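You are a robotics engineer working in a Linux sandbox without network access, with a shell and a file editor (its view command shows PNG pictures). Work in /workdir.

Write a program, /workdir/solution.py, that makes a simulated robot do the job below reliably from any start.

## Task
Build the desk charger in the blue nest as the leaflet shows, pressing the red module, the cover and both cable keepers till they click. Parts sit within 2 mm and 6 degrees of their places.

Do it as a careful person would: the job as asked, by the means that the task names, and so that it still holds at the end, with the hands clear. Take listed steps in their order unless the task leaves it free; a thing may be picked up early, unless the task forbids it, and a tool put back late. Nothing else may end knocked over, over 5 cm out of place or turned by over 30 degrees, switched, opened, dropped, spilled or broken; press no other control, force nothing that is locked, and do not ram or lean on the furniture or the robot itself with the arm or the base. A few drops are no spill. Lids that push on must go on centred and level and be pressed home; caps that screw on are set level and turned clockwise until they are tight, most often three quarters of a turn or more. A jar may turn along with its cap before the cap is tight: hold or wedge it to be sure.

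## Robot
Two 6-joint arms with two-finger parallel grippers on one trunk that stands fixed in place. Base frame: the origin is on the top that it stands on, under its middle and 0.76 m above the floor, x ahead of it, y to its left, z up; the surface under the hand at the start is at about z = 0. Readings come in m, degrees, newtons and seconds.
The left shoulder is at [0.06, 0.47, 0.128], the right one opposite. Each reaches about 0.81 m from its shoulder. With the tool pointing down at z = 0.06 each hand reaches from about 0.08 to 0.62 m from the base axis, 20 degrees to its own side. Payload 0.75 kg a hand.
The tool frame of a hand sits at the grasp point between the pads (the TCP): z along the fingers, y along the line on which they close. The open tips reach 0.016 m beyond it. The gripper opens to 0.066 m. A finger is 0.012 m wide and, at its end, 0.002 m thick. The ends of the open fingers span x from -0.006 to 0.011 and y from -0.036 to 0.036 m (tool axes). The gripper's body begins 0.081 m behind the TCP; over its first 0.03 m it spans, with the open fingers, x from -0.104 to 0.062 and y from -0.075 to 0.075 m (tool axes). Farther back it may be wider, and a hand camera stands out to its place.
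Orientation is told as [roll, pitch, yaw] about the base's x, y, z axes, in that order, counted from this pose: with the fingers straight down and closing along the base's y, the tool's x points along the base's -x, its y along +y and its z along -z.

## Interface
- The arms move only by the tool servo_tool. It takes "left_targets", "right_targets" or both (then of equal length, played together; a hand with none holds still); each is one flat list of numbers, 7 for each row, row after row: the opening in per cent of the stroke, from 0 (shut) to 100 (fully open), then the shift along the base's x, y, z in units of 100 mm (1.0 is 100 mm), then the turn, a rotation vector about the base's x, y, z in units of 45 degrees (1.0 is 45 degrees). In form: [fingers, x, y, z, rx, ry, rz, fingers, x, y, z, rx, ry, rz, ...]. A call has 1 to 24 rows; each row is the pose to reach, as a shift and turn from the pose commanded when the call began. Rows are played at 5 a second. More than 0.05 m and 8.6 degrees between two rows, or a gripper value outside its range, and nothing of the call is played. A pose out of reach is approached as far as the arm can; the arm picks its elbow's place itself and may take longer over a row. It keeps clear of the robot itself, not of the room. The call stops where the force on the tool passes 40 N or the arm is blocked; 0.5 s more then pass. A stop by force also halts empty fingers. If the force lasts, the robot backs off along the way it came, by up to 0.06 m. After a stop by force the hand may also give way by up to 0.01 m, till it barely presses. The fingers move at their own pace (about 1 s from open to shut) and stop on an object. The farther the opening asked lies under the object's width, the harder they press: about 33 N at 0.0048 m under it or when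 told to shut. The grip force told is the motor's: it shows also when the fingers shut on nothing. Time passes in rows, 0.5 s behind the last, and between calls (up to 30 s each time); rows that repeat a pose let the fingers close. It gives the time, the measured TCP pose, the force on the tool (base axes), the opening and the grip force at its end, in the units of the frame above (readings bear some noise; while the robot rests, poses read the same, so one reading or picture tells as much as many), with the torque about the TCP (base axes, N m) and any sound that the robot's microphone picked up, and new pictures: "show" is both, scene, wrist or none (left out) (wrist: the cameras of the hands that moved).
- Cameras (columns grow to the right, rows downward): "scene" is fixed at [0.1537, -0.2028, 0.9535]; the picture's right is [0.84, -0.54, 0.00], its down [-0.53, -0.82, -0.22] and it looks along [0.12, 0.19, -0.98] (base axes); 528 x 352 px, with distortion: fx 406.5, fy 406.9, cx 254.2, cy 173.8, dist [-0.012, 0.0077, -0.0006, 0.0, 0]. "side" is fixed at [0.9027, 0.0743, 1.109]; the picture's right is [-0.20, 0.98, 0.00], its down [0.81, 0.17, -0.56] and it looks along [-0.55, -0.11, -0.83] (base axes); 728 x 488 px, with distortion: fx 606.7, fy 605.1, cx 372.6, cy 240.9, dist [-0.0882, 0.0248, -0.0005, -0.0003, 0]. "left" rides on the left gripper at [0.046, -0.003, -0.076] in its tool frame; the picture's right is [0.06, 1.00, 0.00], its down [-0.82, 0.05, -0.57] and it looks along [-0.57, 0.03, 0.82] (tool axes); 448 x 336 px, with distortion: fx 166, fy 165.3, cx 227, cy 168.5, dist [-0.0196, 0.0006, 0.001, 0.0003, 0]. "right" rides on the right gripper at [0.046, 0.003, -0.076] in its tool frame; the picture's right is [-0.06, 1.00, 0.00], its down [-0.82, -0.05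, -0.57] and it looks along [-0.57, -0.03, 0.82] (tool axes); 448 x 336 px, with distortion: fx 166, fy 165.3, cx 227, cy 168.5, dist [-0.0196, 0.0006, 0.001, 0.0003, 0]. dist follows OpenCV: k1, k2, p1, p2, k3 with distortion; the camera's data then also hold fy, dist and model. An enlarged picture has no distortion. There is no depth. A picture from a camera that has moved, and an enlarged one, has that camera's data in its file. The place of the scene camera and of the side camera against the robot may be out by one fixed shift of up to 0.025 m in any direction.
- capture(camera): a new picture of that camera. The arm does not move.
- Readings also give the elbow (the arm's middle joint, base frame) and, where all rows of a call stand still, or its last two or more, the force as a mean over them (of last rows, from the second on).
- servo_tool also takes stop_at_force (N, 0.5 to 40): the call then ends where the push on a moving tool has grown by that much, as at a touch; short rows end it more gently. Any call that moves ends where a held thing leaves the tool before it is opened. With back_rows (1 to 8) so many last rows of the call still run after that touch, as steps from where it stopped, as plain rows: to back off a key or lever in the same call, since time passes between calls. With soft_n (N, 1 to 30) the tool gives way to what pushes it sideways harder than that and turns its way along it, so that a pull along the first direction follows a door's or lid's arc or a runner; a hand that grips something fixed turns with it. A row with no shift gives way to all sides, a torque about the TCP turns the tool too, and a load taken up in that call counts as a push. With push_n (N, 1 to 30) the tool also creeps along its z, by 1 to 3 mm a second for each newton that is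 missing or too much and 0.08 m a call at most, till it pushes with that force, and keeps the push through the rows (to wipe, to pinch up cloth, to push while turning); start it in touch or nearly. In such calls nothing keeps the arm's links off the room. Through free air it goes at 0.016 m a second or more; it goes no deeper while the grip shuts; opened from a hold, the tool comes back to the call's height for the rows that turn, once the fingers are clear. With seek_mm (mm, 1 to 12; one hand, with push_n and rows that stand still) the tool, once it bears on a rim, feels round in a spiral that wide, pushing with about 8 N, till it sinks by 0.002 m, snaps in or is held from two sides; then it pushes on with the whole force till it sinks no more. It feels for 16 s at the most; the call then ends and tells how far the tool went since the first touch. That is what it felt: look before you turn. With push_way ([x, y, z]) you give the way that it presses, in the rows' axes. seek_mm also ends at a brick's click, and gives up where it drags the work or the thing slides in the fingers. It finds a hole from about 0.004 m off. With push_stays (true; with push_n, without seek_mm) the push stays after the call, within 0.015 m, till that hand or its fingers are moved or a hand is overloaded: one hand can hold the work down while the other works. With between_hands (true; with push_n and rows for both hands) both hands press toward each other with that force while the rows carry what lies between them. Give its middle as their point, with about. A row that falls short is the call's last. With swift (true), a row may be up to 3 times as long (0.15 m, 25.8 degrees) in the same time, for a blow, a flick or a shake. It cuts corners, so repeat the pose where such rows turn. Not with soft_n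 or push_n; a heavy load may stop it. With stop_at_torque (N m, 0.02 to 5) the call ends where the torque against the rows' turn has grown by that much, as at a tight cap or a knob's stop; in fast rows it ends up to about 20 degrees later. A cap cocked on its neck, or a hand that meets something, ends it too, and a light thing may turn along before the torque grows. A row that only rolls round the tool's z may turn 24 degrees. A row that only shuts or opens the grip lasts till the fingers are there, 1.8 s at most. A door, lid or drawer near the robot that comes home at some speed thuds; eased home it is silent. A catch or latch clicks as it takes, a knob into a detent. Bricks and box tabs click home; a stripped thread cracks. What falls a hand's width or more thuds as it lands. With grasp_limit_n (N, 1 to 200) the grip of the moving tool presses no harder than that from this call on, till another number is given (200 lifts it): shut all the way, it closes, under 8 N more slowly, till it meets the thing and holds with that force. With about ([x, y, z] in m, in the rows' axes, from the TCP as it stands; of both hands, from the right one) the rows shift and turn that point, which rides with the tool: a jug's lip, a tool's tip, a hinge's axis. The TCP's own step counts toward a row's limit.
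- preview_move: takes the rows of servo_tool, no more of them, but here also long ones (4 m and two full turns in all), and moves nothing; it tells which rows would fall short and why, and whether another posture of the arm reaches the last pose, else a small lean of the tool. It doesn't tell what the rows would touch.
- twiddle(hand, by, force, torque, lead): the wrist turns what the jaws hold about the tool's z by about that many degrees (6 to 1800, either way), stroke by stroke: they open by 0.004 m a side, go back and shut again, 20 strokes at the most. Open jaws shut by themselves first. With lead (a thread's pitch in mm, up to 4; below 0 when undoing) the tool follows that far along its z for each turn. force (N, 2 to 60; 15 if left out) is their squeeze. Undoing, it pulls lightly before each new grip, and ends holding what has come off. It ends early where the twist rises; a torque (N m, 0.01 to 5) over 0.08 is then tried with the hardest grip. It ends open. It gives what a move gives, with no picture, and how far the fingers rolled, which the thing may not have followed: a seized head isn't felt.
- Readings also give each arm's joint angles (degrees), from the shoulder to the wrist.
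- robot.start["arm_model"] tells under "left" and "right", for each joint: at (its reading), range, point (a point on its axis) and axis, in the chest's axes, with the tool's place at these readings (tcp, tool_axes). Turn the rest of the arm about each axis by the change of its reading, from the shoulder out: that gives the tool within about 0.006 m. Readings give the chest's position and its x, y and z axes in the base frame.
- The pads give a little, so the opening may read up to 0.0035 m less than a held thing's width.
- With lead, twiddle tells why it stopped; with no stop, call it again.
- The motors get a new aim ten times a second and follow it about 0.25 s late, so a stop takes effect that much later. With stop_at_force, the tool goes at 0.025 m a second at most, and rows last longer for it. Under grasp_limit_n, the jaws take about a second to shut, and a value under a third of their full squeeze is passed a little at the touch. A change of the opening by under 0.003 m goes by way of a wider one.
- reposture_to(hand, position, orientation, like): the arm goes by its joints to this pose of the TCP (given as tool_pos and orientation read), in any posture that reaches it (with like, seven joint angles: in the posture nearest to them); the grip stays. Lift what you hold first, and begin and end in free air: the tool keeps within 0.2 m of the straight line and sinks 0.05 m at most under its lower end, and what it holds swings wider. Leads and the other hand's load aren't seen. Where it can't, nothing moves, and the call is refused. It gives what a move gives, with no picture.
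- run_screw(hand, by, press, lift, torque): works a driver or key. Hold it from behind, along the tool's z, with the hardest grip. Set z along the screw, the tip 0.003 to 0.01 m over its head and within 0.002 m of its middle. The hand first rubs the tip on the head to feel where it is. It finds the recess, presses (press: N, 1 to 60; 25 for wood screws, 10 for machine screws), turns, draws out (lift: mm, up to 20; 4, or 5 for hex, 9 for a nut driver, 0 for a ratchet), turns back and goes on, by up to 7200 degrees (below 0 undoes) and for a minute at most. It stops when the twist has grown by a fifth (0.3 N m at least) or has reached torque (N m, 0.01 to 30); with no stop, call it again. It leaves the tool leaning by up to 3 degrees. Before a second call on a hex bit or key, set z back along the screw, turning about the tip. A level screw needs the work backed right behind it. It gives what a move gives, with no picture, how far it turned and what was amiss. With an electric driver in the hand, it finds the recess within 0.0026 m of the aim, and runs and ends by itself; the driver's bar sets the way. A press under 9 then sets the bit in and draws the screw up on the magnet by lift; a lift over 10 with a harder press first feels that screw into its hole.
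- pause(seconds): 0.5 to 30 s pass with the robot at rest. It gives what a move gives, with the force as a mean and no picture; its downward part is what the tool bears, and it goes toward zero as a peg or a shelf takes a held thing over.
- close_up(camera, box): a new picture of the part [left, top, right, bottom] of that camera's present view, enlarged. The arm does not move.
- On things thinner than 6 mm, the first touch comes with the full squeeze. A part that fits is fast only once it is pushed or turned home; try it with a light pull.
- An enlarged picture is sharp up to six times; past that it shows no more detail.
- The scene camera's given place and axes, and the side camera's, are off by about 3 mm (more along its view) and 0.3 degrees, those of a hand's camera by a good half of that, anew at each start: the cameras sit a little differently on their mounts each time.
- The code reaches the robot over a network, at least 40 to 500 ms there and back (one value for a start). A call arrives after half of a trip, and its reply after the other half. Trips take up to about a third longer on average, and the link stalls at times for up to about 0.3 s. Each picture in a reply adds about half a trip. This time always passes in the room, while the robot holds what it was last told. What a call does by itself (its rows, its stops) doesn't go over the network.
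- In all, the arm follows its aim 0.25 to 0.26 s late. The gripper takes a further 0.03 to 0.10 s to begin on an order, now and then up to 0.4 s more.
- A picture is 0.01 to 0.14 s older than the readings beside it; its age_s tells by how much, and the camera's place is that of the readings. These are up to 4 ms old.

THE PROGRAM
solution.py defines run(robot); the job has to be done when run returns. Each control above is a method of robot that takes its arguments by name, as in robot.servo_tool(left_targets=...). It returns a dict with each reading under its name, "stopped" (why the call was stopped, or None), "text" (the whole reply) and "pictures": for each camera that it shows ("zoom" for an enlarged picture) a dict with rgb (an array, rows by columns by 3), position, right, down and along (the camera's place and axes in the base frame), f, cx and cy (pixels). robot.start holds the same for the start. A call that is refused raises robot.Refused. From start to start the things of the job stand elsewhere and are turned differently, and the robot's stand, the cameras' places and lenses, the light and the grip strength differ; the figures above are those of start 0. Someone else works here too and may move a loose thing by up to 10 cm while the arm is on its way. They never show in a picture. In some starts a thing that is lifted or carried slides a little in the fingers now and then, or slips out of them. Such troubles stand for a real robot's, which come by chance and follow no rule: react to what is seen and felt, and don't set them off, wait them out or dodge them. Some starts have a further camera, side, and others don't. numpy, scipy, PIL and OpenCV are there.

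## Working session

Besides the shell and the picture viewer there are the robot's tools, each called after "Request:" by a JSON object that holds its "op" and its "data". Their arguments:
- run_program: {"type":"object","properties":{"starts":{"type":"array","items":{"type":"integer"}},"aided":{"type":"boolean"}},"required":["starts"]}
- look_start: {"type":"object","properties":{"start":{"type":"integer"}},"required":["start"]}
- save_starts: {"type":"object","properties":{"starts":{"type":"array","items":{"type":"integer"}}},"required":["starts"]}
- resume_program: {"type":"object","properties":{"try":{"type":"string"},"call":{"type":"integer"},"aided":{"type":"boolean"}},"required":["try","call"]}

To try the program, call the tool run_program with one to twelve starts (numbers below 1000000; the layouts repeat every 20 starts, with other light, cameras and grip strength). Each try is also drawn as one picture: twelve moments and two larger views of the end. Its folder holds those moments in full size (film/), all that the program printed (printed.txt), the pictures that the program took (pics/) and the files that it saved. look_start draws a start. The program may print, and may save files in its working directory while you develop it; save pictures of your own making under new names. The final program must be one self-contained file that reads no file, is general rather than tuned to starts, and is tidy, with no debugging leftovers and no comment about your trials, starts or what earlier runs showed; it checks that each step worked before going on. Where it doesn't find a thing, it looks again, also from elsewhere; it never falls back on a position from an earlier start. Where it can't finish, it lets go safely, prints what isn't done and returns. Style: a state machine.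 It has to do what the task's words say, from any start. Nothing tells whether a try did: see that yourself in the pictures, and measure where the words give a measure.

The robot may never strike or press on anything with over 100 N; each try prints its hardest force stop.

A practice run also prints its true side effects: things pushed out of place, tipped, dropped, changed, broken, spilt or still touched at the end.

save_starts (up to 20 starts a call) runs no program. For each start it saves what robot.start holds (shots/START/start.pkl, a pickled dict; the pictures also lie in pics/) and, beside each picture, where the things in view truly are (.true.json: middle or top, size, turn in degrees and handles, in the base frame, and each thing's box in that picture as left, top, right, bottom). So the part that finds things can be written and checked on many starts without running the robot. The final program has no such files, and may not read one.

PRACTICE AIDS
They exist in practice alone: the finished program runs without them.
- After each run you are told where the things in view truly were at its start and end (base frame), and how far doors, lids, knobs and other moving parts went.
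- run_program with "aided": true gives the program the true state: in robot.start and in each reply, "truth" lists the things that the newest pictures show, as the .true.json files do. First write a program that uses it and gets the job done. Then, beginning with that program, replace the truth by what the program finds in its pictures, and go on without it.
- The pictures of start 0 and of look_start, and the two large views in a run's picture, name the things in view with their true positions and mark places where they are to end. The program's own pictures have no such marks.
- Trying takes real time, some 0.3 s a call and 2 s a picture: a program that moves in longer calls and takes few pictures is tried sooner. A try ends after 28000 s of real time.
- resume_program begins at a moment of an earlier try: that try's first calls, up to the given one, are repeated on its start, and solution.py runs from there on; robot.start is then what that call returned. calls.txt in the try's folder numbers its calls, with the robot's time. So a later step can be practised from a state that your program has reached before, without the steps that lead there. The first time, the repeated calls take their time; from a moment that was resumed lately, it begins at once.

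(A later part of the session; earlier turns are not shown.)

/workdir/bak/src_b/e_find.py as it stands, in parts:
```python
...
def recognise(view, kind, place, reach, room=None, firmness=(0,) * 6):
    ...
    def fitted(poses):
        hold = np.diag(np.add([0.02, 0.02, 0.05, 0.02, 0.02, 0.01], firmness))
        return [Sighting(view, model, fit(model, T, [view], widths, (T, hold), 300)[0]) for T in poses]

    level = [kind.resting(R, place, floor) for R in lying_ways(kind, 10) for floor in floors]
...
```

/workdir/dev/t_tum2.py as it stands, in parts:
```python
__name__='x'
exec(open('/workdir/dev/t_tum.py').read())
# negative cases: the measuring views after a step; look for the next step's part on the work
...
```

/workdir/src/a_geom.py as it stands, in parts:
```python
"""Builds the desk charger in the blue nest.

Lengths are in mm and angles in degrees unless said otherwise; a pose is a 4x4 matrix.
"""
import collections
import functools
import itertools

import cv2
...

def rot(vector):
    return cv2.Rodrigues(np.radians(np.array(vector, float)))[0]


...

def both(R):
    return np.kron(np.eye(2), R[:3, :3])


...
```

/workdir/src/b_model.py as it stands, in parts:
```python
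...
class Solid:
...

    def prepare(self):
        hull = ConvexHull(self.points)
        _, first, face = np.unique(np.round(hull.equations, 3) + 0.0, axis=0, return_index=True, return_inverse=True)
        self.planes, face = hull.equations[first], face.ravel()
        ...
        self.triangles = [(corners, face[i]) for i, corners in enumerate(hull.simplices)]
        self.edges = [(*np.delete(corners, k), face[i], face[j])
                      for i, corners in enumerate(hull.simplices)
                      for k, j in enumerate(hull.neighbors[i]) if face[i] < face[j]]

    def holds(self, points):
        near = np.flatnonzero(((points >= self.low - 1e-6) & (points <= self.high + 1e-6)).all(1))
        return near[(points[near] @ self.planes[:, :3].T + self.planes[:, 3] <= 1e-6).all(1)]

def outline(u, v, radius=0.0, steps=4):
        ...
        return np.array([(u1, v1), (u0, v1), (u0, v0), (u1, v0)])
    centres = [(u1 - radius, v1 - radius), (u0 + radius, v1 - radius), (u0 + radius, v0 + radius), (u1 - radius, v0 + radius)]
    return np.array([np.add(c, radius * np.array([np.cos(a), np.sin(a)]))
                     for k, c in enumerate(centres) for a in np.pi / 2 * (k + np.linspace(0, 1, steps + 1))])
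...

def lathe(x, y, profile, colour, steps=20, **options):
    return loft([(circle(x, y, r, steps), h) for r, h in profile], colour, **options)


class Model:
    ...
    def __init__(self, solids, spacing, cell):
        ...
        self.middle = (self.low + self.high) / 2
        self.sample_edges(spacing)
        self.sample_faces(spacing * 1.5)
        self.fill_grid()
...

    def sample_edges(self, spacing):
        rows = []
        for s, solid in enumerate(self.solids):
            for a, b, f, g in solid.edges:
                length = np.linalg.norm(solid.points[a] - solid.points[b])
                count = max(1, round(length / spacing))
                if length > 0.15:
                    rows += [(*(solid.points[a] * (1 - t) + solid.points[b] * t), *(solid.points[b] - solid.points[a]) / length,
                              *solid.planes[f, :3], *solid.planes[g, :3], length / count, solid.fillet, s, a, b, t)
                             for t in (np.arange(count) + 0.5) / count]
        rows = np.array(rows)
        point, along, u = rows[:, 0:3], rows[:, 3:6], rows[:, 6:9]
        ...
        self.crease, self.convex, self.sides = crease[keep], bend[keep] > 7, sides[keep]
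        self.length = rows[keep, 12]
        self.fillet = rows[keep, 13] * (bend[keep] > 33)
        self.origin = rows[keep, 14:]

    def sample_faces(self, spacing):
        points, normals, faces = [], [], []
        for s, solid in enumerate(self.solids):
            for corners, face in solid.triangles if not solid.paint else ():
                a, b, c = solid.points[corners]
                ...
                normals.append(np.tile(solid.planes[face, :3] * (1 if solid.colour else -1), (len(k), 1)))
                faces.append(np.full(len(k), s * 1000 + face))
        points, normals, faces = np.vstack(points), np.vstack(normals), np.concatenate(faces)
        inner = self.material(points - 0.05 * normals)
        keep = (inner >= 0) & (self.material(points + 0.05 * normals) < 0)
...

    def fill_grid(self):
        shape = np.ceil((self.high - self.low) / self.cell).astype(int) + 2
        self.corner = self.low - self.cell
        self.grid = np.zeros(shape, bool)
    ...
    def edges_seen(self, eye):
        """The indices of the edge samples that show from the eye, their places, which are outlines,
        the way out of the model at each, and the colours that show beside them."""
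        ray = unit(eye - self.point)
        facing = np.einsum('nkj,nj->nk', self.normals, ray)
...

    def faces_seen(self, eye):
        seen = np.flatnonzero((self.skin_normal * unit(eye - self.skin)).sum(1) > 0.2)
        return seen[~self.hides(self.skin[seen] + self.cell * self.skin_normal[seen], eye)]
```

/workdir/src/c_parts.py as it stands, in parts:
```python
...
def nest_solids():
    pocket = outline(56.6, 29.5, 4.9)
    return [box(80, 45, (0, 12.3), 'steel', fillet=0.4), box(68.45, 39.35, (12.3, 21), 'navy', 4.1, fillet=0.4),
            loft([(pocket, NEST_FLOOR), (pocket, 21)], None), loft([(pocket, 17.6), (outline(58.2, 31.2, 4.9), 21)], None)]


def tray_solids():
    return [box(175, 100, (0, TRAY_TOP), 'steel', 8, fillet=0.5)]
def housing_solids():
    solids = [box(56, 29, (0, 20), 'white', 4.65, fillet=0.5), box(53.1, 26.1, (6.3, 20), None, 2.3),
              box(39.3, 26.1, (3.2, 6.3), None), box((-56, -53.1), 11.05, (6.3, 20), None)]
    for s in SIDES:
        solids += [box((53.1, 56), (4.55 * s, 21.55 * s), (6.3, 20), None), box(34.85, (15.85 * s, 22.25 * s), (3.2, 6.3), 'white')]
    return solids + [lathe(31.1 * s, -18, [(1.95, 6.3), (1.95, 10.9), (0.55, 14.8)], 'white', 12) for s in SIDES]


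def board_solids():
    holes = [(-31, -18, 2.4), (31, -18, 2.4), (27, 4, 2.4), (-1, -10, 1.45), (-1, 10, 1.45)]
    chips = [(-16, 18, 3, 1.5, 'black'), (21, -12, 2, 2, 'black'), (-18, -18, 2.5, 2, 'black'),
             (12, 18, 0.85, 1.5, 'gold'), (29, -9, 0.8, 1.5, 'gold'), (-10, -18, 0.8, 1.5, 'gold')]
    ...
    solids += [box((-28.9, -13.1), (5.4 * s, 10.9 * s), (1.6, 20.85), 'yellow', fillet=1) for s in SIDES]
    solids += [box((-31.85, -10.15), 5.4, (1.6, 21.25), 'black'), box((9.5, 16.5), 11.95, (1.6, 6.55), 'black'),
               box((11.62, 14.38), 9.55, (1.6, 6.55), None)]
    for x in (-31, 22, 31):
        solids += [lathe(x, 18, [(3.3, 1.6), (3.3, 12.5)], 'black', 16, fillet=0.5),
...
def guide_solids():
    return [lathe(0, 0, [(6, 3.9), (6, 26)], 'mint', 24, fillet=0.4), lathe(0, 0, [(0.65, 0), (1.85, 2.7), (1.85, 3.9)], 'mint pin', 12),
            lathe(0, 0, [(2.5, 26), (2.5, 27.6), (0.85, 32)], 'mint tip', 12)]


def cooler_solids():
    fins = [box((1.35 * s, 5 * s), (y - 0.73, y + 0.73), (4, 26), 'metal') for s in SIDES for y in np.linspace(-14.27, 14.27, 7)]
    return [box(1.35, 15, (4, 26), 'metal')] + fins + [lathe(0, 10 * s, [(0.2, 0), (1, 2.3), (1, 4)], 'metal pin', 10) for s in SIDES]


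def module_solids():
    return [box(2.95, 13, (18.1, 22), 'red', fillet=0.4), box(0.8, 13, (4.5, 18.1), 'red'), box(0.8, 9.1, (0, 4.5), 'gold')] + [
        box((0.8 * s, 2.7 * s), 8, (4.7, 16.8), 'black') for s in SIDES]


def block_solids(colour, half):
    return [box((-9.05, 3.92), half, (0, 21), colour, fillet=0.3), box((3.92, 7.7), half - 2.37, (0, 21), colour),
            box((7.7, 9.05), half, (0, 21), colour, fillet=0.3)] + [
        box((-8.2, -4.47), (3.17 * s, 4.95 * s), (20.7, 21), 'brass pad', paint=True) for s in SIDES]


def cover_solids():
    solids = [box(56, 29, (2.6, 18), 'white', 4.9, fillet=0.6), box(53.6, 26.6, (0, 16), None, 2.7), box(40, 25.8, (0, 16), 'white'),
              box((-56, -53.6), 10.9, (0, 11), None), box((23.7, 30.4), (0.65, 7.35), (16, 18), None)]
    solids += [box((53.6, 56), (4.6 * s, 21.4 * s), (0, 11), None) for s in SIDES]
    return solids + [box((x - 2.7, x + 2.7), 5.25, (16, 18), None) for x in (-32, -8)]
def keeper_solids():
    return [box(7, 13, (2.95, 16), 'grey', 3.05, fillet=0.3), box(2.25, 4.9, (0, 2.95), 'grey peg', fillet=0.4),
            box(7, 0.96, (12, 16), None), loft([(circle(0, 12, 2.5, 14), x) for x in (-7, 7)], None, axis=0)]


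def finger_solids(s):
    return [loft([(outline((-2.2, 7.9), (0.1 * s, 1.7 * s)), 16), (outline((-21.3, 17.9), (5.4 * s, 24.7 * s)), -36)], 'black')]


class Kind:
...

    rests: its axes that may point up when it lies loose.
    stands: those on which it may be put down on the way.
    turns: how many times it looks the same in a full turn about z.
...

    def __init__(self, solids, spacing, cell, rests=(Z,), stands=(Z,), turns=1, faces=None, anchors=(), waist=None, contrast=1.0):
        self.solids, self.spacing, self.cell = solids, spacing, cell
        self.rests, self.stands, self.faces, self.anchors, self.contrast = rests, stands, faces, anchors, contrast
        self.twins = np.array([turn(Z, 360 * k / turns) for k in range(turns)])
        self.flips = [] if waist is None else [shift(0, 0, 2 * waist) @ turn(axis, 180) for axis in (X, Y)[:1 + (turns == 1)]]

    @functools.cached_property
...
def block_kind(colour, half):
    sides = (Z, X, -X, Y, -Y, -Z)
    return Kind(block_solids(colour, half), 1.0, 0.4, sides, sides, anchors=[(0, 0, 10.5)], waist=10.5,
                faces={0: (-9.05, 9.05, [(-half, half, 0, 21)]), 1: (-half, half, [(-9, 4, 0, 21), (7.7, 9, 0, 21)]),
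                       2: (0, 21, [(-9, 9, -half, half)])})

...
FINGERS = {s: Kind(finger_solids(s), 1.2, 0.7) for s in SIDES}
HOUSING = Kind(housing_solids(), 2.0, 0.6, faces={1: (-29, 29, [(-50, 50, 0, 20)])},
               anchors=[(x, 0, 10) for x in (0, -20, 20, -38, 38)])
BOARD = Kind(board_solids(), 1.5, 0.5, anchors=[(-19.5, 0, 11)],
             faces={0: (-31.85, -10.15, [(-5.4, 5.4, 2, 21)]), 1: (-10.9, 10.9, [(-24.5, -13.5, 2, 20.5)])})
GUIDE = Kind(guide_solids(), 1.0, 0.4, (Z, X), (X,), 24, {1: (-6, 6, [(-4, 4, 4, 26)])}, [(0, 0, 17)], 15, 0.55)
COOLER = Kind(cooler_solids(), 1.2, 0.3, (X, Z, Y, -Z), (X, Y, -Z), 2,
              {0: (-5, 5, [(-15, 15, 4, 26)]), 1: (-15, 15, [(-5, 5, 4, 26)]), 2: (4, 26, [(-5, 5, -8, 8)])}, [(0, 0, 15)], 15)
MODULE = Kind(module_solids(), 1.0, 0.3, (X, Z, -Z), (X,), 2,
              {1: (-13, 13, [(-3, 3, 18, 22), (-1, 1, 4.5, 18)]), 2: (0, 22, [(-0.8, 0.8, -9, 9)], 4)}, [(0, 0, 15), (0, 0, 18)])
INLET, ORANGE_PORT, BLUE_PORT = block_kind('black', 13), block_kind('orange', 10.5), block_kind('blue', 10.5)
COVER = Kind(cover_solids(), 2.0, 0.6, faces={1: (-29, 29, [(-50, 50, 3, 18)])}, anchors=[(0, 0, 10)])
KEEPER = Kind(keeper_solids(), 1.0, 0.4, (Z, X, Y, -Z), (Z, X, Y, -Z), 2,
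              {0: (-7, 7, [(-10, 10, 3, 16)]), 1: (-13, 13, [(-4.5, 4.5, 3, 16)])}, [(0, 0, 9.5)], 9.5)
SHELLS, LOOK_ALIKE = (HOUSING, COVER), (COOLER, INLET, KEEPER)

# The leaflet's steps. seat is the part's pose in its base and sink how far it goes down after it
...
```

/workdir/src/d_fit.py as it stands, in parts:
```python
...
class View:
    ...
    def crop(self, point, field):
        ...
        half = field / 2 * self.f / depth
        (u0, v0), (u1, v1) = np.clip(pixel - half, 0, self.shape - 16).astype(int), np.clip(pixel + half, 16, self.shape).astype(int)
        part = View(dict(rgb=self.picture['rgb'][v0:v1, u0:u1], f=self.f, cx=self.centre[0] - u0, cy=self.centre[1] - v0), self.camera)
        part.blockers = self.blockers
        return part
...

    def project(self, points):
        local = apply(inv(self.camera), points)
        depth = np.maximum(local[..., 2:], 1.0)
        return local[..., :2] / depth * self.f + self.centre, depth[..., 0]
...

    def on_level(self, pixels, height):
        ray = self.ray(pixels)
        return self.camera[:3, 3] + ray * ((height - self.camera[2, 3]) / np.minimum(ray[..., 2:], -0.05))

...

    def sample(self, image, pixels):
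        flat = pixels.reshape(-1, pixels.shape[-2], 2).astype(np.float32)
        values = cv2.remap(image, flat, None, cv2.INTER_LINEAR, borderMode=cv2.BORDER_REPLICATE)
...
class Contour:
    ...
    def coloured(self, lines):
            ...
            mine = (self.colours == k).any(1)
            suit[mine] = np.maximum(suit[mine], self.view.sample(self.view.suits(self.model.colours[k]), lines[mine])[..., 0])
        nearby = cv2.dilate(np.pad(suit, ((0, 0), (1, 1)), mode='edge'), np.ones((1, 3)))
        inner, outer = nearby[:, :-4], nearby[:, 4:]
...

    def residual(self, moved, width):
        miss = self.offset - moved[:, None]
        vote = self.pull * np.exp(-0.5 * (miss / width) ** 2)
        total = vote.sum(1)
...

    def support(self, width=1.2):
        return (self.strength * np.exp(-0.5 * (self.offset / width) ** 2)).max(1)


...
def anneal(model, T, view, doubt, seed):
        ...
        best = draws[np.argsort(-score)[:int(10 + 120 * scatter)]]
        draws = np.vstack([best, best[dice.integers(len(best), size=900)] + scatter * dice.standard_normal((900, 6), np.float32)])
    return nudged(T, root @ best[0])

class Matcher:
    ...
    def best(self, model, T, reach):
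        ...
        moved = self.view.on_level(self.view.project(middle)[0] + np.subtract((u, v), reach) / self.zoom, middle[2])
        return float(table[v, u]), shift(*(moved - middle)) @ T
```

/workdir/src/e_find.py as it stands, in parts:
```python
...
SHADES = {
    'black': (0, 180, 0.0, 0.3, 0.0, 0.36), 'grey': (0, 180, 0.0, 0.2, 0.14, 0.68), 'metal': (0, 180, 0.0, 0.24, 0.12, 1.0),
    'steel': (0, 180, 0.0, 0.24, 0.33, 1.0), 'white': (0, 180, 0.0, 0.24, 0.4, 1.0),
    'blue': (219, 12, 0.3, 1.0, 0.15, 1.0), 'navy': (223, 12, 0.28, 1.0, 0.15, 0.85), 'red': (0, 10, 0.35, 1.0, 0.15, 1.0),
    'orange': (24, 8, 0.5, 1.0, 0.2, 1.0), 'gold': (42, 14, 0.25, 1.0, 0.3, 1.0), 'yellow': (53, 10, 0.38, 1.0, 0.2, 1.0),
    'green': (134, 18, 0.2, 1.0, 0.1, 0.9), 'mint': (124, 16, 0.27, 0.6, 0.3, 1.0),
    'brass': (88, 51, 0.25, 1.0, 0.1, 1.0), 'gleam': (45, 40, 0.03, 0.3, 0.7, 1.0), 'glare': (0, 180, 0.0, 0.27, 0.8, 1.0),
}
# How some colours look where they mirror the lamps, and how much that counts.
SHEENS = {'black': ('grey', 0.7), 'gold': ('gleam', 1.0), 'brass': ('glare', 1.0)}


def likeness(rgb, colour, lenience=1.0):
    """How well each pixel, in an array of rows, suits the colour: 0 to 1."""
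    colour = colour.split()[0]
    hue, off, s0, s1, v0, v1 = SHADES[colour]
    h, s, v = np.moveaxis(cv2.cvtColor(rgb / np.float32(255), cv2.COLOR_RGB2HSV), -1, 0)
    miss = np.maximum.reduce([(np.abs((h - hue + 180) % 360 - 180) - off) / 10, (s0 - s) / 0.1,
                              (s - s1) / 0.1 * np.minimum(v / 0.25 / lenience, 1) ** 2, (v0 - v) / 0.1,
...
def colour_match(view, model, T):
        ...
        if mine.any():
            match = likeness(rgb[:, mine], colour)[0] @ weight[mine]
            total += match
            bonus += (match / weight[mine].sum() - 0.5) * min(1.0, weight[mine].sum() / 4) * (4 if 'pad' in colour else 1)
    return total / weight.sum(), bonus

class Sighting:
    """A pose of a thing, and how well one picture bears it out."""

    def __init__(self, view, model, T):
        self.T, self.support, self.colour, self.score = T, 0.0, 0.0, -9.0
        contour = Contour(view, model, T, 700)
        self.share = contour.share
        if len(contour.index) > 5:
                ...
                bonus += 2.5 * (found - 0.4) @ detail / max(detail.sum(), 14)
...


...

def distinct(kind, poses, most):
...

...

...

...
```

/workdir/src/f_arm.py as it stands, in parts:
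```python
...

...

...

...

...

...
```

```bash
cd /workdir; df -h . | tail -1; du -sh runs; cat dev/ed.py; cat > /tmp/tidy1.py <<'EOF'
import sys; sys.path.insert(0,'/workdir/dev')
from ed import edit
edit('/workdir/src/a_geom.py',
('''"""Builds the desk charger in the blue nest.

Lengths are in mm and angles in degrees unless said otherwise; a pose is a 4x4 matrix.
"""''','''"""Builds the desk charger in the blue nest.

The things are found by fitting solid models of them to the edges in the pictures. A Kalman filter joins
these measurements and so learns the errors of the arms and cameras as well. The state machine, Job, is
at the end of the file.

Lengths are in mm and angles in degrees unless said otherwise; a pose is a 4x4 matrix.
"""'''),
('''def both(R):
''','''def both(R):
    """Turns both halves of a step, the shift and the turn, by a pose's rotation."""
'''),
('''def rot(vector):
''','''def rot(vector):
    """The rotation matrix of a rotation vector."""
'''))
edit('/workdir/src/b_model.py',
('''    def prepare(self):
''','''    def prepare(self):
        """Works out the planes, triangles and edges of the hull."""
'''),
('''    centres = [(u1 - radius, v1 - radius), (u0 + radius, v1 - radius), (u0 + radius, v0 + radius), (u1 - radius, v0 + radius)]
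''','''    centres = outline((u0 + radius, u1 - radius), (v0 + radius, v1 - radius))
'''),
('''        self.sample_edges(spacing)
''','''        self.sample_edges(spacing)
'''),
('''    def sample_edges(self, spacing):
        rows = []
        for s, solid in enumerate(self.solids):
            for a, b, f, g in solid.edges:
                length = np.linalg.norm(solid.points[a] - solid.points[b])
                count = max(1, round(length / spacing))
                if length > 0.15:
                    rows += [(*(solid.points[a] * (1 - t) + solid.points[b] * t), *(solid.points[b] - solid.points[a]) / length,
                              *solid.planes[f, :3], *solid.planes[g, :3], length / count, solid.fillet, s, a, b, t)
                             for t in (np.arange(count) + 0.5) / count]
''','''    def sample_edges(self, spacing):
        """Spreads points along the solids' edges, and keeps those where the surface bends or changes colour."""
        rows = []
        for solid in self.solids:
            for a, b, face in solid.edges:
                length = np.linalg.norm(a - b)
                count = max(1, round(length / spacing))
                if length > 0.15:
                    edge = *(b - a) / length, *solid.planes[face, :3], length / count, solid.fillet
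                    rows += [(*(a * (1 - t) + b * t), *edge) for t in (np.arange(count) + 0.5) / count]
'''),
('''        self.edges = [(*np.delete(corners, k), face[i], face[j])
''','''        self.edges = [(*self.points[np.delete(corners, k)], face[i])
'''),
('''        self.length = rows[keep, 12]
        self.fillet = rows[keep, 13] * (bend[keep] > 33)
        self.origin = rows[keep, 14:]
''','''        self.length, self.fillet = rows[keep, 9], rows[keep, 10] * (bend[keep] > 33)
'''),
('''        points, normals, faces = [], [], []
        for s, solid in enumerate(self.solids):
''','''        """Spreads points over the solids' faces, and keeps those on the surface."""
        points, normals = [], []
        for solid in self.solids:
'''),
('''                faces.append(np.full(len(k), s * 1000 + face))
        points, normals, faces = np.vstack(points), np.vstack(normals), np.concatenate(faces)
''','''        points, normals = np.vstack(points), np.vstack(normals)
'''),
('''    def fill_grid(self):
''','''    def fill_grid(self):
        """Marks the cells of a grid that lie inside the model."""
'''),
('''    def holds(self, points):
''','''    def holds(self, points):
        """The indices of the points that lie inside."""
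'''),
('''def lathe(x, y, profile, colour, steps=20, **options):
''','''def lathe(x, y, profile, colour, steps=20, **options):
    """The solid of revolution about an upright axis through a profile of (radius, height)."""
'''),
('''    def faces_seen(self, eye):
''','''    def faces_seen(self, eye):
        """The indices of the surface samples that show from the eye."""
'''),
('''        """The indices of the edge samples that show from the eye, their places, which are outlines,
        the way out of the model at each, and the colours that show beside them."""
''','''        """The edge samples that show from the eye.

        Returns their indices, their places, which of them are outlines, the way out of the model
        at each, and the colours that show beside them.
        """
'''))
edit('/workdir/src/c_parts.py',
('''    return [box(80, 45, (0, 12.3), 'steel', fillet=0.4), box(68.45, 39.35, (12.3, 21), 'navy', 4.1, fillet=0.4),
            loft([(pocket, NEST_FLOOR), (pocket, 21)], None), loft([(pocket, 17.6), (outline(58.2, 31.2, 4.9), 21)], None)]
''','''    return [box(80, 45, (0, 12.3), 'steel', fillet=0.4),
            box(68.45, 39.35, (12.3, 21), 'navy', 4.1, fillet=0.4),
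            loft([(pocket, NEST_FLOOR), (pocket, 21)], None),
            loft([(pocket, 17.6), (outline(58.2, 31.2, 4.9), 21)], None)]
'''),
('''    solids = [box(56, 29, (0, 20), 'white', 4.65, fillet=0.5), box(53.1, 26.1, (6.3, 20), None, 2.3),
              box(39.3, 26.1, (3.2, 6.3), None), box((-56, -53.1), 11.05, (6.3, 20), None)]
    for s in SIDES:
        solids += [box((53.1, 56), (4.55 * s, 21.55 * s), (6.3, 20), None), box(34.85, (15.85 * s, 22.25 * s), (3.2, 6.3), 'white')]
''','''    """An open box with three gaps in its end walls, and two rails and two posts for the board."""
    solids = [box(56, 29, (0, 20), 'white', 4.65, fillet=0.5),
              box(53.1, 26.1, (6.3, 20), None, 2.3),
              box(39.3, 26.1, (3.2, 6.3), None),
              box((-56, -53.1), 11.05, (6.3, 20), None)]
    for s in SIDES:
        solids += [box((53.1, 56), (4.55 * s, 21.55 * s), (6.3, 20), None),
                   box(34.85, (15.85 * s, 22.25 * s), (3.2, 6.3), 'white')]
'''),
('''def board_solids():
''','''def board_solids():
    """The board with its holes, chips, transformer, the module's socket and three capacitors."""
'''),
('''    solids += [box((-31.85, -10.15), 5.4, (1.6, 21.25), 'black'), box((9.5, 16.5), 11.95, (1.6, 6.55), 'black'),
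''','''    solids += [box((-31.85, -10.15), 5.4, (1.6, 21.25), 'black'),
               box((9.5, 16.5), 11.95, (1.6, 6.55), 'black'),
'''),
('''    return [lathe(0, 0, [(6, 3.9), (6, 26)], 'mint', 24, fillet=0.4), lathe(0, 0, [(0.65, 0), (1.85, 2.7), (1.85, 3.9)], 'mint pin', 12),
''','''    return [lathe(0, 0, [(6, 3.9), (6, 26)], 'mint', 24, fillet=0.4),
            lathe(0, 0, [(0.65, 0), (1.85, 2.7), (1.85, 3.9)], 'mint pin', 12),
'''),
('''    fins = [box((1.35 * s, 5 * s), (y - 0.73, y + 0.73), (4, 26), 'metal') for s in SIDES for y in np.linspace(-14.27, 14.27, 7)]
    return [box(1.35, 15, (4, 26), 'metal')] + fins + [lathe(0, 10 * s, [(0.2, 0), (1, 2.3), (1, 4)], 'metal pin', 10) for s in SIDES]
''','''    fins = [box((1.35 * s, 5 * s), (y - 0.73, y + 0.73), (4, 26), 'metal')
            for s in SIDES for y in np.linspace(-14.27, 14.27, 7)]
    pins = [lathe(0, 10 * s, [(0.2, 0), (1, 2.3), (1, 4)], 'metal pin', 10) for s in SIDES]
    return [box(1.35, 15, (4, 26), 'metal'), *fins, *pins]
'''),
('''    return [box(2.95, 13, (18.1, 22), 'red', fillet=0.4), box(0.8, 13, (4.5, 18.1), 'red'), box(0.8, 9.1, (0, 4.5), 'gold')] + [
        box((0.8 * s, 2.7 * s), 8, (4.7, 16.8), 'black') for s in SIDES]
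''','''    chips = [box((0.8 * s, 2.7 * s), 8, (4.7, 16.8), 'black') for s in SIDES]
    return [box(2.95, 13, (18.1, 22), 'red', fillet=0.4),
            box(0.8, 13, (4.5, 18.1), 'red'),
            box(0.8, 9.1, (0, 4.5), 'gold'), *chips]
'''),
('''    return [box((-9.05, 3.92), half, (0, 21), colour, fillet=0.3), box((3.92, 7.7), half - 2.37, (0, 21), colour),
            box((7.7, 9.05), half, (0, 21), colour, fillet=0.3)] + [
        box((-8.2, -4.47), (3.17 * s, 4.95 * s), (20.7, 21), 'brass pad', paint=True) for s in SIDES]
''','''    """The inlet or a port block: grooved for the housing's wall, with two pads on its top."""
    pads = [box((-8.2, -4.47), (3.17 * s, 4.95 * s), (20.7, 21), 'brass pad', paint=True) for s in SIDES]
    return [box((-9.05, 3.92), half, (0, 21), colour, fillet=0.3),
            box((3.92, 7.7), half - 2.37, (0, 21), colour),
            box((7.7, 9.05), half, (0, 21), colour, fillet=0.3), *pads]
'''),
('''    solids = [box(56, 29, (2.6, 18), 'white', 4.9, fillet=0.6), box(53.6, 26.6, (0, 16), None, 2.7), box(40, 25.8, (0, 16), 'white'),
              box((-56, -53.6), 10.9, (0, 11), None), box((23.7, 30.4), (0.65, 7.35), (16, 18), None)]
''','''    """A lid with three gaps in its end walls, a hole for the light guide and two for the keepers."""
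    solids = [box(56, 29, (2.6, 18), 'white', 4.9, fillet=0.6),
              box(53.6, 26.6, (0, 16), None, 2.7),
              box(40, 25.8, (0, 16), 'white'),
              box((-56, -53.6), 10.9, (0, 11), None),
              box((23.7, 30.4), (0.65, 7.35), (16, 18), None)]
'''),
('''    return [box(7, 13, (2.95, 16), 'grey', 3.05, fillet=0.3), box(2.25, 4.9, (0, 2.95), 'grey peg', fillet=0.4),
            box(7, 0.96, (12, 16), None), loft([(circle(0, 12, 2.5, 14), x) for x in (-7, 7)], None, axis=0)]
''','''    return [box(7, 13, (2.95, 16), 'grey', 3.05, fillet=0.3),
            box(2.25, 4.9, (0, 2.95), 'grey peg', fillet=0.4),
            box(7, 0.96, (12, 16), None),
            loft([(circle(0, 12, 2.5, 14), x) for x in (-7, 7)], None, axis=0)]
'''),
('''    return [loft([(outline((-2.2, 7.9), (0.1 * s, 1.7 * s)), 16), (outline((-21.3, 17.9), (5.4 * s, 24.7 * s)), -36)], 'black')]
''','''    tip, root = outline((-2.2, 7.9), (0.1 * s, 1.7 * s)), outline((-21.3, 17.9), (5.4 * s, 24.7 * s))
    return [loft([(tip, 16), (root, -36)], 'black')]
'''),
('''    rests: its axes that may point up when it lies loose.
''','''    spacing, cell: how finely its model's edges and inside are sampled.
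    rests: its axes that may point up when it lies loose.
'''),
('''    def __init__(self, solids, spacing, cell, rests=(Z,), stands=(Z,), turns=1, faces=None, anchors=(), waist=None, contrast=1.0):
''','''    def __init__(self, solids, spacing, cell, rests=(Z,), stands=(Z,), turns=1, faces=None, anchors=(),
                 waist=None, contrast=1.0):
'''),
('''        self.flips = [] if waist is None else [shift(0, 0, 2 * waist) @ turn(axis, 180) for axis in (X, Y)[:1 + (turns == 1)]]
''','''        axes = () if waist is None else (X, Y) if turns == 1 else (X,)
        self.flips = [shift(0, 0, 2 * waist) @ turn(axis, 180) for axis in axes]
'''),
('''    return Kind(block_solids(colour, half), 1.0, 0.4, sides, sides, anchors=[(0, 0, 10.5)], waist=10.5,
                faces={0: (-9.05, 9.05, [(-half, half, 0, 21)]), 1: (-half, half, [(-9, 4, 0, 21), (7.7, 9, 0, 21)]),
''','''    return Kind(block_solids(colour, half), 1.0, 0.4, rests=sides, stands=sides, anchors=[(0, 0, 10.5)], waist=10.5,
                faces={0: (-9.05, 9.05, [(-half, half, 0, 21)]),
                       1: (-half, half, [(-9, 4, 0, 21), (7.7, 9, 0, 21)]),
'''),
('''HOUSING = Kind(housing_solids(), 2.0, 0.6, faces={1: (-29, 29, [(-50, 50, 0, 20)])},
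               anchors=[(x, 0, 10) for x in (0, -20, 20, -38, 38)])
''','''HOUSING = Kind(housing_solids(), 2.0, 0.6, anchors=[(x, 0, 10) for x in (0, -20, 20, -38, 38)],
               faces={1: (-29, 29, [(-50, 50, 0, 20)])})
'''),
('''             faces={0: (-31.85, -10.15, [(-5.4, 5.4, 2, 21)]), 1: (-10.9, 10.9, [(-24.5, -13.5, 2, 20.5)])})
GUIDE = Kind(guide_solids(), 1.0, 0.4, (Z, X), (X,), 24, {1: (-6, 6, [(-4, 4, 4, 26)])}, [(0, 0, 17)], 15, 0.55)
COOLER = Kind(cooler_solids(), 1.2, 0.3, (X, Z, Y, -Z), (X, Y, -Z), 2,
              {0: (-5, 5, [(-15, 15, 4, 26)]), 1: (-15, 15, [(-5, 5, 4, 26)]), 2: (4, 26, [(-5, 5, -8, 8)])}, [(0, 0, 15)], 15)
MODULE = Kind(module_solids(), 1.0, 0.3, (X, Z, -Z), (X,), 2,
              {1: (-13, 13, [(-3, 3, 18, 22), (-1, 1, 4.5, 18)]), 2: (0, 22, [(-0.8, 0.8, -9, 9)], 4)}, [(0, 0, 15), (0, 0, 18)])
''','''             faces={0: (-31.85, -10.15, [(-5.4, 5.4, 2, 21)]),
                    1: (-10.9, 10.9, [(-24.5, -13.5, 2, 20.5)])})
GUIDE = Kind(guide_solids(), 1.0, 0.4, rests=(Z, X), stands=(X,), turns=24, anchors=[(0, 0, 17)], waist=15,
             faces={1: (-6, 6, [(-4, 4, 4, 26)])}, contrast=0.55)
COOLER = Kind(cooler_solids(), 1.2, 0.3, rests=(X, Z, Y, -Z), stands=(X, Y, -Z), turns=2, anchors=[(0, 0, 15)],
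              faces={0: (-5, 5, [(-15, 15, 4, 26)]),
                     1: (-15, 15, [(-5, 5, 4, 26)]),
                     2: (4, 26, [(-5, 5, -8, 8)])}, waist=15)
MODULE = Kind(module_solids(), 1.0, 0.3, rests=(X, Z, -Z), stands=(X,), turns=2, anchors=[(0, 0, 15), (0, 0, 18)],
              faces={1: (-13, 13, [(-3, 3, 18, 22), (-1, 1, 4.5, 18)]),
                     2: (0, 22, [(-0.8, 0.8, -9, 9)], 4)})
'''),
('''COVER = Kind(cover_solids(), 2.0, 0.6, faces={1: (-29, 29, [(-50, 50, 3, 18)])}, anchors=[(0, 0, 10)])
KEEPER = Kind(keeper_solids(), 1.0, 0.4, (Z, X, Y, -Z), (Z, X, Y, -Z), 2,
              {0: (-7, 7, [(-10, 10, 3, 16)]), 1: (-13, 13, [(-4.5, 4.5, 3, 16)])}, [(0, 0, 9.5)], 9.5)
''','''COVER = Kind(cover_solids(), 2.0, 0.6, anchors=[(0, 0, 10)], faces={1: (-29, 29, [(-50, 50, 3, 18)])})
KEEPER = Kind(keeper_solids(), 1.0, 0.4, rests=(Z, X, Y, -Z), stands=(Z, X, Y, -Z), turns=2, anchors=[(0, 0, 9.5)],
              faces={0: (-7, 7, [(-10, 10, 3, 16)]),
                     1: (-13, 13, [(-4.5, 4.5, 3, 16)])}, waist=9.5)
'''))
edit('/workdir/src/d_fit.py',
('''        (u0, v0), (u1, v1) = np.clip(pixel - half, 0, self.shape - 16).astype(int), np.clip(pixel + half, 16, self.shape).astype(int)
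        part = View(dict(rgb=self.picture['rgb'][v0:v1, u0:u1], f=self.f, cx=self.centre[0] - u0, cy=self.centre[1] - v0), self.camera)
''','''        u0, v0 = np.clip(pixel - half, 0, self.shape - 16).astype(int)
        u1, v1 = np.clip(pixel + half, 16, self.shape).astype(int)
        cx, cy = self.centre - (u0, v0)
        part = View(dict(rgb=self.picture['rgb'][v0:v1, u0:u1], f=self.f, cx=cx, cy=cy), self.camera)
'''),
('''    def project(self, points):
''','''    def project(self, points):
        """The pixels at which points show, and their depths."""
'''),
('''    def on_level(self, pixels, height):
''','''    def on_level(self, pixels, height):
        """The points at that height which show at the pixels."""
'''),
('''    def sample(self, image, pixels):
''','''    @staticmethod
    def sample(image, pixels):
'''),
('''            suit[mine] = np.maximum(suit[mine], self.view.sample(self.view.suits(self.model.colours[k]), lines[mine])[..., 0])
''','''            suits = self.view.suits(self.model.colours[k])
            suit[mine] = np.maximum(suit[mine], self.view.sample(suits, lines[mine])[..., 0])
'''),
('''    def residual(self, moved, width):
''','''    def residual(self, moved, width):
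        """How far each edge, once moved, still is from the picture's edges near it, and how much that counts."""
'''),
('''    def support(self, width=1.2):
''','''    def support(self, width=1.2):
        """For each edge, how well the picture shows it: 0 to 1."""
'''),
('''        draws = np.vstack([best, best[dice.integers(len(best), size=900)] + scatter * dice.standard_normal((900, 6), np.float32)])
''','''        parents = best[dice.integers(len(best), size=900)]
        draws = np.vstack([best, parents + scatter * dice.standard_normal((900, 6), np.float32)])
'''))
edit('/workdir/src/e_find.py',
('''    'black': (0, 180, 0.0, 0.3, 0.0, 0.36), 'grey': (0, 180, 0.0, 0.2, 0.14, 0.68), 'metal': (0, 180, 0.0, 0.24, 0.12, 1.0),
    'steel': (0, 180, 0.0, 0.24, 0.33, 1.0), 'white': (0, 180, 0.0, 0.24, 0.4, 1.0),
    'blue': (219, 12, 0.3, 1.0, 0.15, 1.0), 'navy': (223, 12, 0.28, 1.0, 0.15, 0.85), 'red': (0, 10, 0.35, 1.0, 0.15, 1.0),
    'orange': (24, 8, 0.5, 1.0, 0.2, 1.0), 'gold': (42, 14, 0.25, 1.0, 0.3, 1.0), 'yellow': (53, 10, 0.38, 1.0, 0.2, 1.0),
    'green': (134, 18, 0.2, 1.0, 0.1, 0.9), 'mint': (124, 16, 0.27, 0.6, 0.3, 1.0),
    'brass': (88, 51, 0.25, 1.0, 0.1, 1.0), 'gleam': (45, 40, 0.03, 0.3, 0.7, 1.0), 'glare': (0, 180, 0.0, 0.27, 0.8, 1.0),
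''','''    'black': (0, 180, 0.0, 0.3, 0.0, 0.36),
    'grey': (0, 180, 0.0, 0.2, 0.14, 0.68),
    'metal': (0, 180, 0.0, 0.24, 0.12, 1.0),
    'steel': (0, 180, 0.0, 0.24, 0.33, 1.0),
    'white': (0, 180, 0.0, 0.24, 0.4, 1.0),
    'blue': (219, 12, 0.3, 1.0, 0.15, 1.0),
    'navy': (223, 12, 0.28, 1.0, 0.15, 0.85),
    'red': (0, 10, 0.35, 1.0, 0.15, 1.0),
    'orange': (24, 8, 0.5, 1.0, 0.2, 1.0),
    'gold': (42, 14, 0.25, 1.0, 0.3, 1.0),
    'yellow': (53, 10, 0.38, 1.0, 0.2, 1.0),
    'green': (134, 18, 0.2, 1.0, 0.1, 0.9),
    'mint': (124, 16, 0.27, 0.6, 0.3, 1.0),
    'brass': (88, 51, 0.25, 1.0, 0.1, 1.0),
    'gleam': (45, 40, 0.03, 0.3, 0.7, 1.0),
    'glare': (0, 180, 0.0, 0.27, 0.8, 1.0),
'''),
('''            match = likeness(rgb[:, mine], colour)[0] @ weight[mine]
            total += match
            bonus += (match / weight[mine].sum() - 0.5) * min(1.0, weight[mine].sum() / 4) * (4 if 'pad' in colour else 1)
''','''            match, area = likeness(rgb[:, mine], colour)[0] @ weight[mine], weight[mine].sum()
            total += match
            bonus += (match / area - 0.5) * min(1.0, area / 4) * (4 if 'pad' in colour else 1)
'''),
('''    """A pose of a thing, and how well one picture bears it out."""
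''','''    """A pose of a thing, and how well one picture bears it out.

    share: how much of its edges is in view. support: how much of that is found.
    colour: how much of its surface has the right colour. score: all of this in one number.
    """
'''),
('''            self.score = (self.support - 0.3) * np.sqrt(contour.length / (5 * model.size)) + 0.5 * (self.colour - 1) + 0.1 * bonus
''','''            extent = np.sqrt(contour.length / (5 * model.size))
            self.score = (self.support - 0.3) * extent + 0.5 * (self.colour - 1) + 0.1 * bonus
'''),
('''def distinct(kind, poses, most):
''','''def distinct(kind, poses, most):
    """The first so many of the poses that are not much the same as an earlier one."""
'''),
('''        hold, doubt = np.diag(np.add([0.02, 0.02, 0.05, 0.02, 0.02, 0.01], firmness)), np.diag(np.square([1, 1, 1.3, 1.2, 1.2, 3]))
''','''        hold = np.diag(np.add([0.02, 0.02, 0.05, 0.02, 0.02, 0.01], firmness))
        doubt = np.diag(np.square([1, 1, 1.3, 1.2, 1.2, 3]))
'''),
('''        ranked = sorted((matcher.best(model, T, span * scale) for T in poses), key=lambda found: -found[0])
        return distinct(kind, (T for _, T in ranked if not room or room.bears(model, T)), most)
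''','''        ranked = matcher.ranked(model, poses, span * scale)
        return distinct(kind, (T for T in ranked if not room or room.bears(model, T)), most)
'''),
('''        ranked = sorted((matcher.best(model, T, reach * scale) for T in level[::len(floors)]), key=lambda found: -found[0])
''','''        flat = distinct(kind, matcher.ranked(model, level[::len(floors)], reach * scale), 4)
'''),
('''                   for T in distinct(kind, [T for _, T in ranked], 4) for way in range(0, 360, 45) for lean in (17, 34)]
''','''                   for T in flat for way in range(0, 360, 45) for lean in (17, 34)]
'''),
('''    ups = [rot(Z * heading) @ (np.sqrt(1 - z * z), 0, z) for heading, z in zip(headings, heights) if heading < max(360 / len(kind.twins), 45)]
''','''    ups = [rot(Z * heading) @ (np.sqrt(1 - z * z), 0, z)
           for heading, z in zip(headings, heights) if heading < max(360 / len(kind.twins), 45)]
'''),
('''        ranked = sorted((matcher.best(model, pose(R, spot - R @ model.middle), size / 5) for R in ways), key=lambda match: -match[0])
        for seed, T in enumerate(distinct(kind, [T for _, T in ranked], 14)):
''','''        ranked = matcher.ranked(model, [pose(R, spot - R @ model.middle) for R in ways], size / 5)
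        for seed, T in enumerate(distinct(kind, ranked, 14)):
'''),
('''        return sum(seen.score for seen in rival) + trust * (angle(twin_near(kind, rival[-1].T, expected) @ inv(expected)) < 35)
''','''        turned = angle(twin_near(kind, rival[-1].T, expected) @ inv(expected))
        return sum(seen.score for seen in rival) + trust * (turned < 35)
'''),
('''    mask = cv2.fillConvexPoly(np.zeros(view.shape[::-1], np.uint8), cv2.convexHull(view.project(points)[0].astype(np.int32)), 1)
''','''    hull = cv2.convexHull(view.project(points)[0].astype(np.int32))
    mask = cv2.fillConvexPoly(np.zeros(view.shape[::-1], np.uint8), hull, 1)
'''),
('''        return cv2.GaussianBlur(cv2.resize(image.astype(np.float32), tuple(shape), interpolation=cv2.INTER_AREA), (0, 0), widths * width)
''','''        small = cv2.resize(image.astype(np.float32), tuple(shape), interpolation=cv2.INTER_AREA)
        return cv2.GaussianBlur(small, (0, 0), widths * width)
'''))
edit('/workdir/src/d_fit.py',
('''        return float(table[v, u]), shift(*(moved - middle)) @ T
''','''        return float(table[v, u]), shift(*(moved - middle)) @ T

    def ranked(self, model, poses, reach):
        """The poses, each moved to its best place within reach pixels, the best first."""
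        return [T for _, T in sorted((self.best(model, T, reach) for T in poses), key=lambda found: -found[0])]
'''))
edit('/workdir/src/f_arm.py',
('''    def forward(self, q):
''','''    def forward(self, q):
        """The tool's pose for these joint angles, or for each row of them."""
'''),
('''    def inverse(self, T):
        x, y, z = np.moveaxis(T[..., :3, 3] - T[..., :3, 2] * self.HAND - self.shoulder, -1, 0)
        bend = np.arccos(np.clip((x * x + y * y + z * z - self.UPPER ** 2 - self.FORE ** 2) / (2 * self.UPPER * self.FORE), -1, 1))
        lean = np.arctan2(np.hypot(x, y), z) - np.arctan2(self.FORE * np.sin(bend), self.UPPER + self.FORE * np.cos(bend))
''','''    def inverse(self, T):
        """The joint angles for this pose of the tool, or for each of them."""
        upper, fore = self.UPPER, self.FORE
        x, y, z = np.moveaxis(T[..., :3, 3] - T[..., :3, 2] * self.HAND - self.shoulder, -1, 0)
        bend = np.arccos(np.clip((x * x + y * y + z * z - upper ** 2 - fore ** 2) / (2 * upper * fore), -1, 1))
        lean = np.arctan2(np.hypot(x, y), z) - np.arctan2(fore * np.sin(bend), upper + fore * np.cos(bend))
'''),
('''        wrist = np.arctan2(M[..., 1, 2], M[..., 0, 2]), np.arccos(np.clip(M[..., 2, 2], -1, 1)), np.arctan2(M[..., 2, 1], -M[..., 2, 0])
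''','''        wrist = (np.arctan2(M[..., 1, 2], M[..., 0, 2]), np.arccos(np.clip(M[..., 2, 2], -1, 1)),
                 np.arctan2(M[..., 2, 1], -M[..., 2, 0]))
'''),
('''    def take(self, reply):
''','''    def take(self, reply):
        """Takes in the readings of a reply."""
'''),
('''        self.joints, self.width, self.posture = self.inverse(self.reading), float(value('grip_width')) * 1000, value('joint angles')
''','''        self.joints, self.posture = self.inverse(self.reading), value('joint angles')
        self.width = float(value('grip_width')) * 1000
'''),
('''        shoulder, elbow = self.loads(q)
        return self.droop + np.multiply.outer(shoulder, (0, -1.3, 0, 0, 0, 0)) + np.multiply.outer(elbow, (0, 0, -0.6, 0, 0, 0))
''','''        shoulder, elbow = map(np.multiply.outer, self.loads(q), self.SAG)
        return self.droop + shoulder + elbow
'''),
('''    STIFFNESS = np.array([0.75, 4.6, 3.9, 0.4, 1.0, 0.2])  # N m per degree
''','''    STIFFNESS = np.array([0.75, 4.6, 3.9, 0.4, 1.0, 0.2])  # N m per degree
    SAG = (0, -1.3, 0, 0, 0, 0), (0, 0, -0.6, 0, 0, 0)  # the lead that the shoulder's and the elbow's loads call for
    ROW_UNITS = 100, 100, 100, 45, 45, 45
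'''),
('''gap(T, self.command) / (100, 100, 100, 45, 45, 45)] for T in chunk]
''','''gap(T, self.command) / self.ROW_UNITS] for T in chunk]
'''),
('''                if all(np.linalg.norm(A[:3, 3] - B[:3, 3]) < 42 and angle(A @ inv(B)) < 8 for A, B in zip(poses, poses[1:])):
''','''                if all(map(self.fits_row, poses, poses[1:])):
'''),
('''    def levers(self):
''','''    @staticmethod
    def fits_row(A, B):
        return np.linalg.norm(A[:3, 3] - B[:3, 3]) < 42 and angle(A @ inv(B)) < 8

    def levers(self):
'''))
edit('/workdir/src/g_belief.py',
('''class Camera(Thing):
''','''class Camera(Thing):
    """A fixed camera or a hand's; gain takes out its colour cast."""

'''),
('''        fade = np.outer(*(np.minimum(np.arange(n), np.arange(n)[::-1]) for n in tile['rgb'].shape[:2])).astype(np.float32)
''','''        ramps = [np.minimum(np.arange(n), np.arange(n)[::-1]) for n in tile['rgb'].shape[:2]]
        fade = np.outer(*ramps).astype(np.float32)
'''),
('''        """The covariance of the thing's pose against the other's, in the base's axes, if it may have moved by the slack."""
''','''        """The covariance of the thing's pose against the other's, if it may have moved by the slack."""
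'''),
('''        blur = scale * np.sqrt(np.trace(across @ doubt @ across.T) / 2 + np.trace(doubt[3:, 3:]) * (0.004 * model.size) ** 2)
        prior, fine = (T, np.linalg.inv(6 * doubt)), (2.5, 1.6, 1.0)
''','''        shifted, turned = np.trace(across @ doubt @ across.T) / 2, np.trace(doubt[3:, 3:]) * (0.004 * model.size) ** 2
        blur = scale * np.sqrt(shifted + turned)
        prior, fine = (T, np.linalg.inv(6 * doubt)), (2.5, 1.6, 1.0)

        def merit(result):
            miss = gap(result[0], prior[0])
            return result[1] - 0.004 * miss @ (6 * prior[1]) @ miss

'''),
('''            found += [fit(model, anneal(model, prior[0], view, doubt, seed), [view], fine, prior) for seed in range(1 + 2 * (blur > 6))]
        return max(found, key=lambda result: result[1] - 0.004 * gap(result[0], prior[0]) @ (6 * prior[1]) @ gap(result[0], prior[0]))
''','''            starts = [anneal(model, prior[0], view, doubt, seed) for seed in range(3 if blur > 6 else 1)]
            found += [fit(model, start, [view], fine, prior) for start in starts]
        return max(found, key=merit)
'''),
('''        miss = gap(T, thing.pose)
        return float(np.sqrt(abs(miss @ np.linalg.solve(np.eye(6) + info @ self.doubt(thing, other, slack), info @ miss))))
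''','''        miss, doubt = gap(T, thing.pose), self.doubt(thing, other, slack)
        return float(np.sqrt(abs(miss @ np.linalg.solve(np.eye(6) + info @ doubt, info @ miss))))
'''),
('''    floor[:3, :3] = (0.1 ** 2 + (0.0005 * np.linalg.norm(ray)) ** 2) * np.eye(3) + np.outer(ray, ray) * (0.25 / model.size) ** 2
''','''    floor[:3, :3] = (0.1 ** 2 + (0.0005 * np.linalg.norm(ray)) ** 2) * np.eye(3)
    floor[:3, :3] += np.outer(ray, ray) * (0.25 / model.size) ** 2
'''))
EOF
python /tmp/tidy1.py; python dev/lint.py
```

```text
/dev/vda        252G   12G   70G  14% /
9.8G	runs
def edit(p,*pairs):
    s=open(p).read()
    for a,b in pairs:
        assert s.count(a)==1,(p,a,s.count(a)); s=s.replace(a,b)
    open(p,'w').write(s)
def between(p,a,b,new):
    s=open(p).read(); i=s.index(a); j=s.index(b,i) if b else len(s); open(p,'w').write(s[:i]+new+s[j:])
never read: ['__call__', '_']
unused in opening {'self'}
no doc: ['nest_solids', 'cooler_solids', 'module_solids', 'keeper_solids', 'block_kind', 'fitted', 'sighted', '__call__', 'draw', 'cheapest', 'travel', 'picture', 'enter', 'run', 'after_trouble', 'survey', 'choose', 'pick', 'check_hold', 'put_down', 'let_go', 'check', 'accept', 'give_up', 'penalties']
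lines 2659 >120: 29 >125: 16 >130: 6 max 141
```

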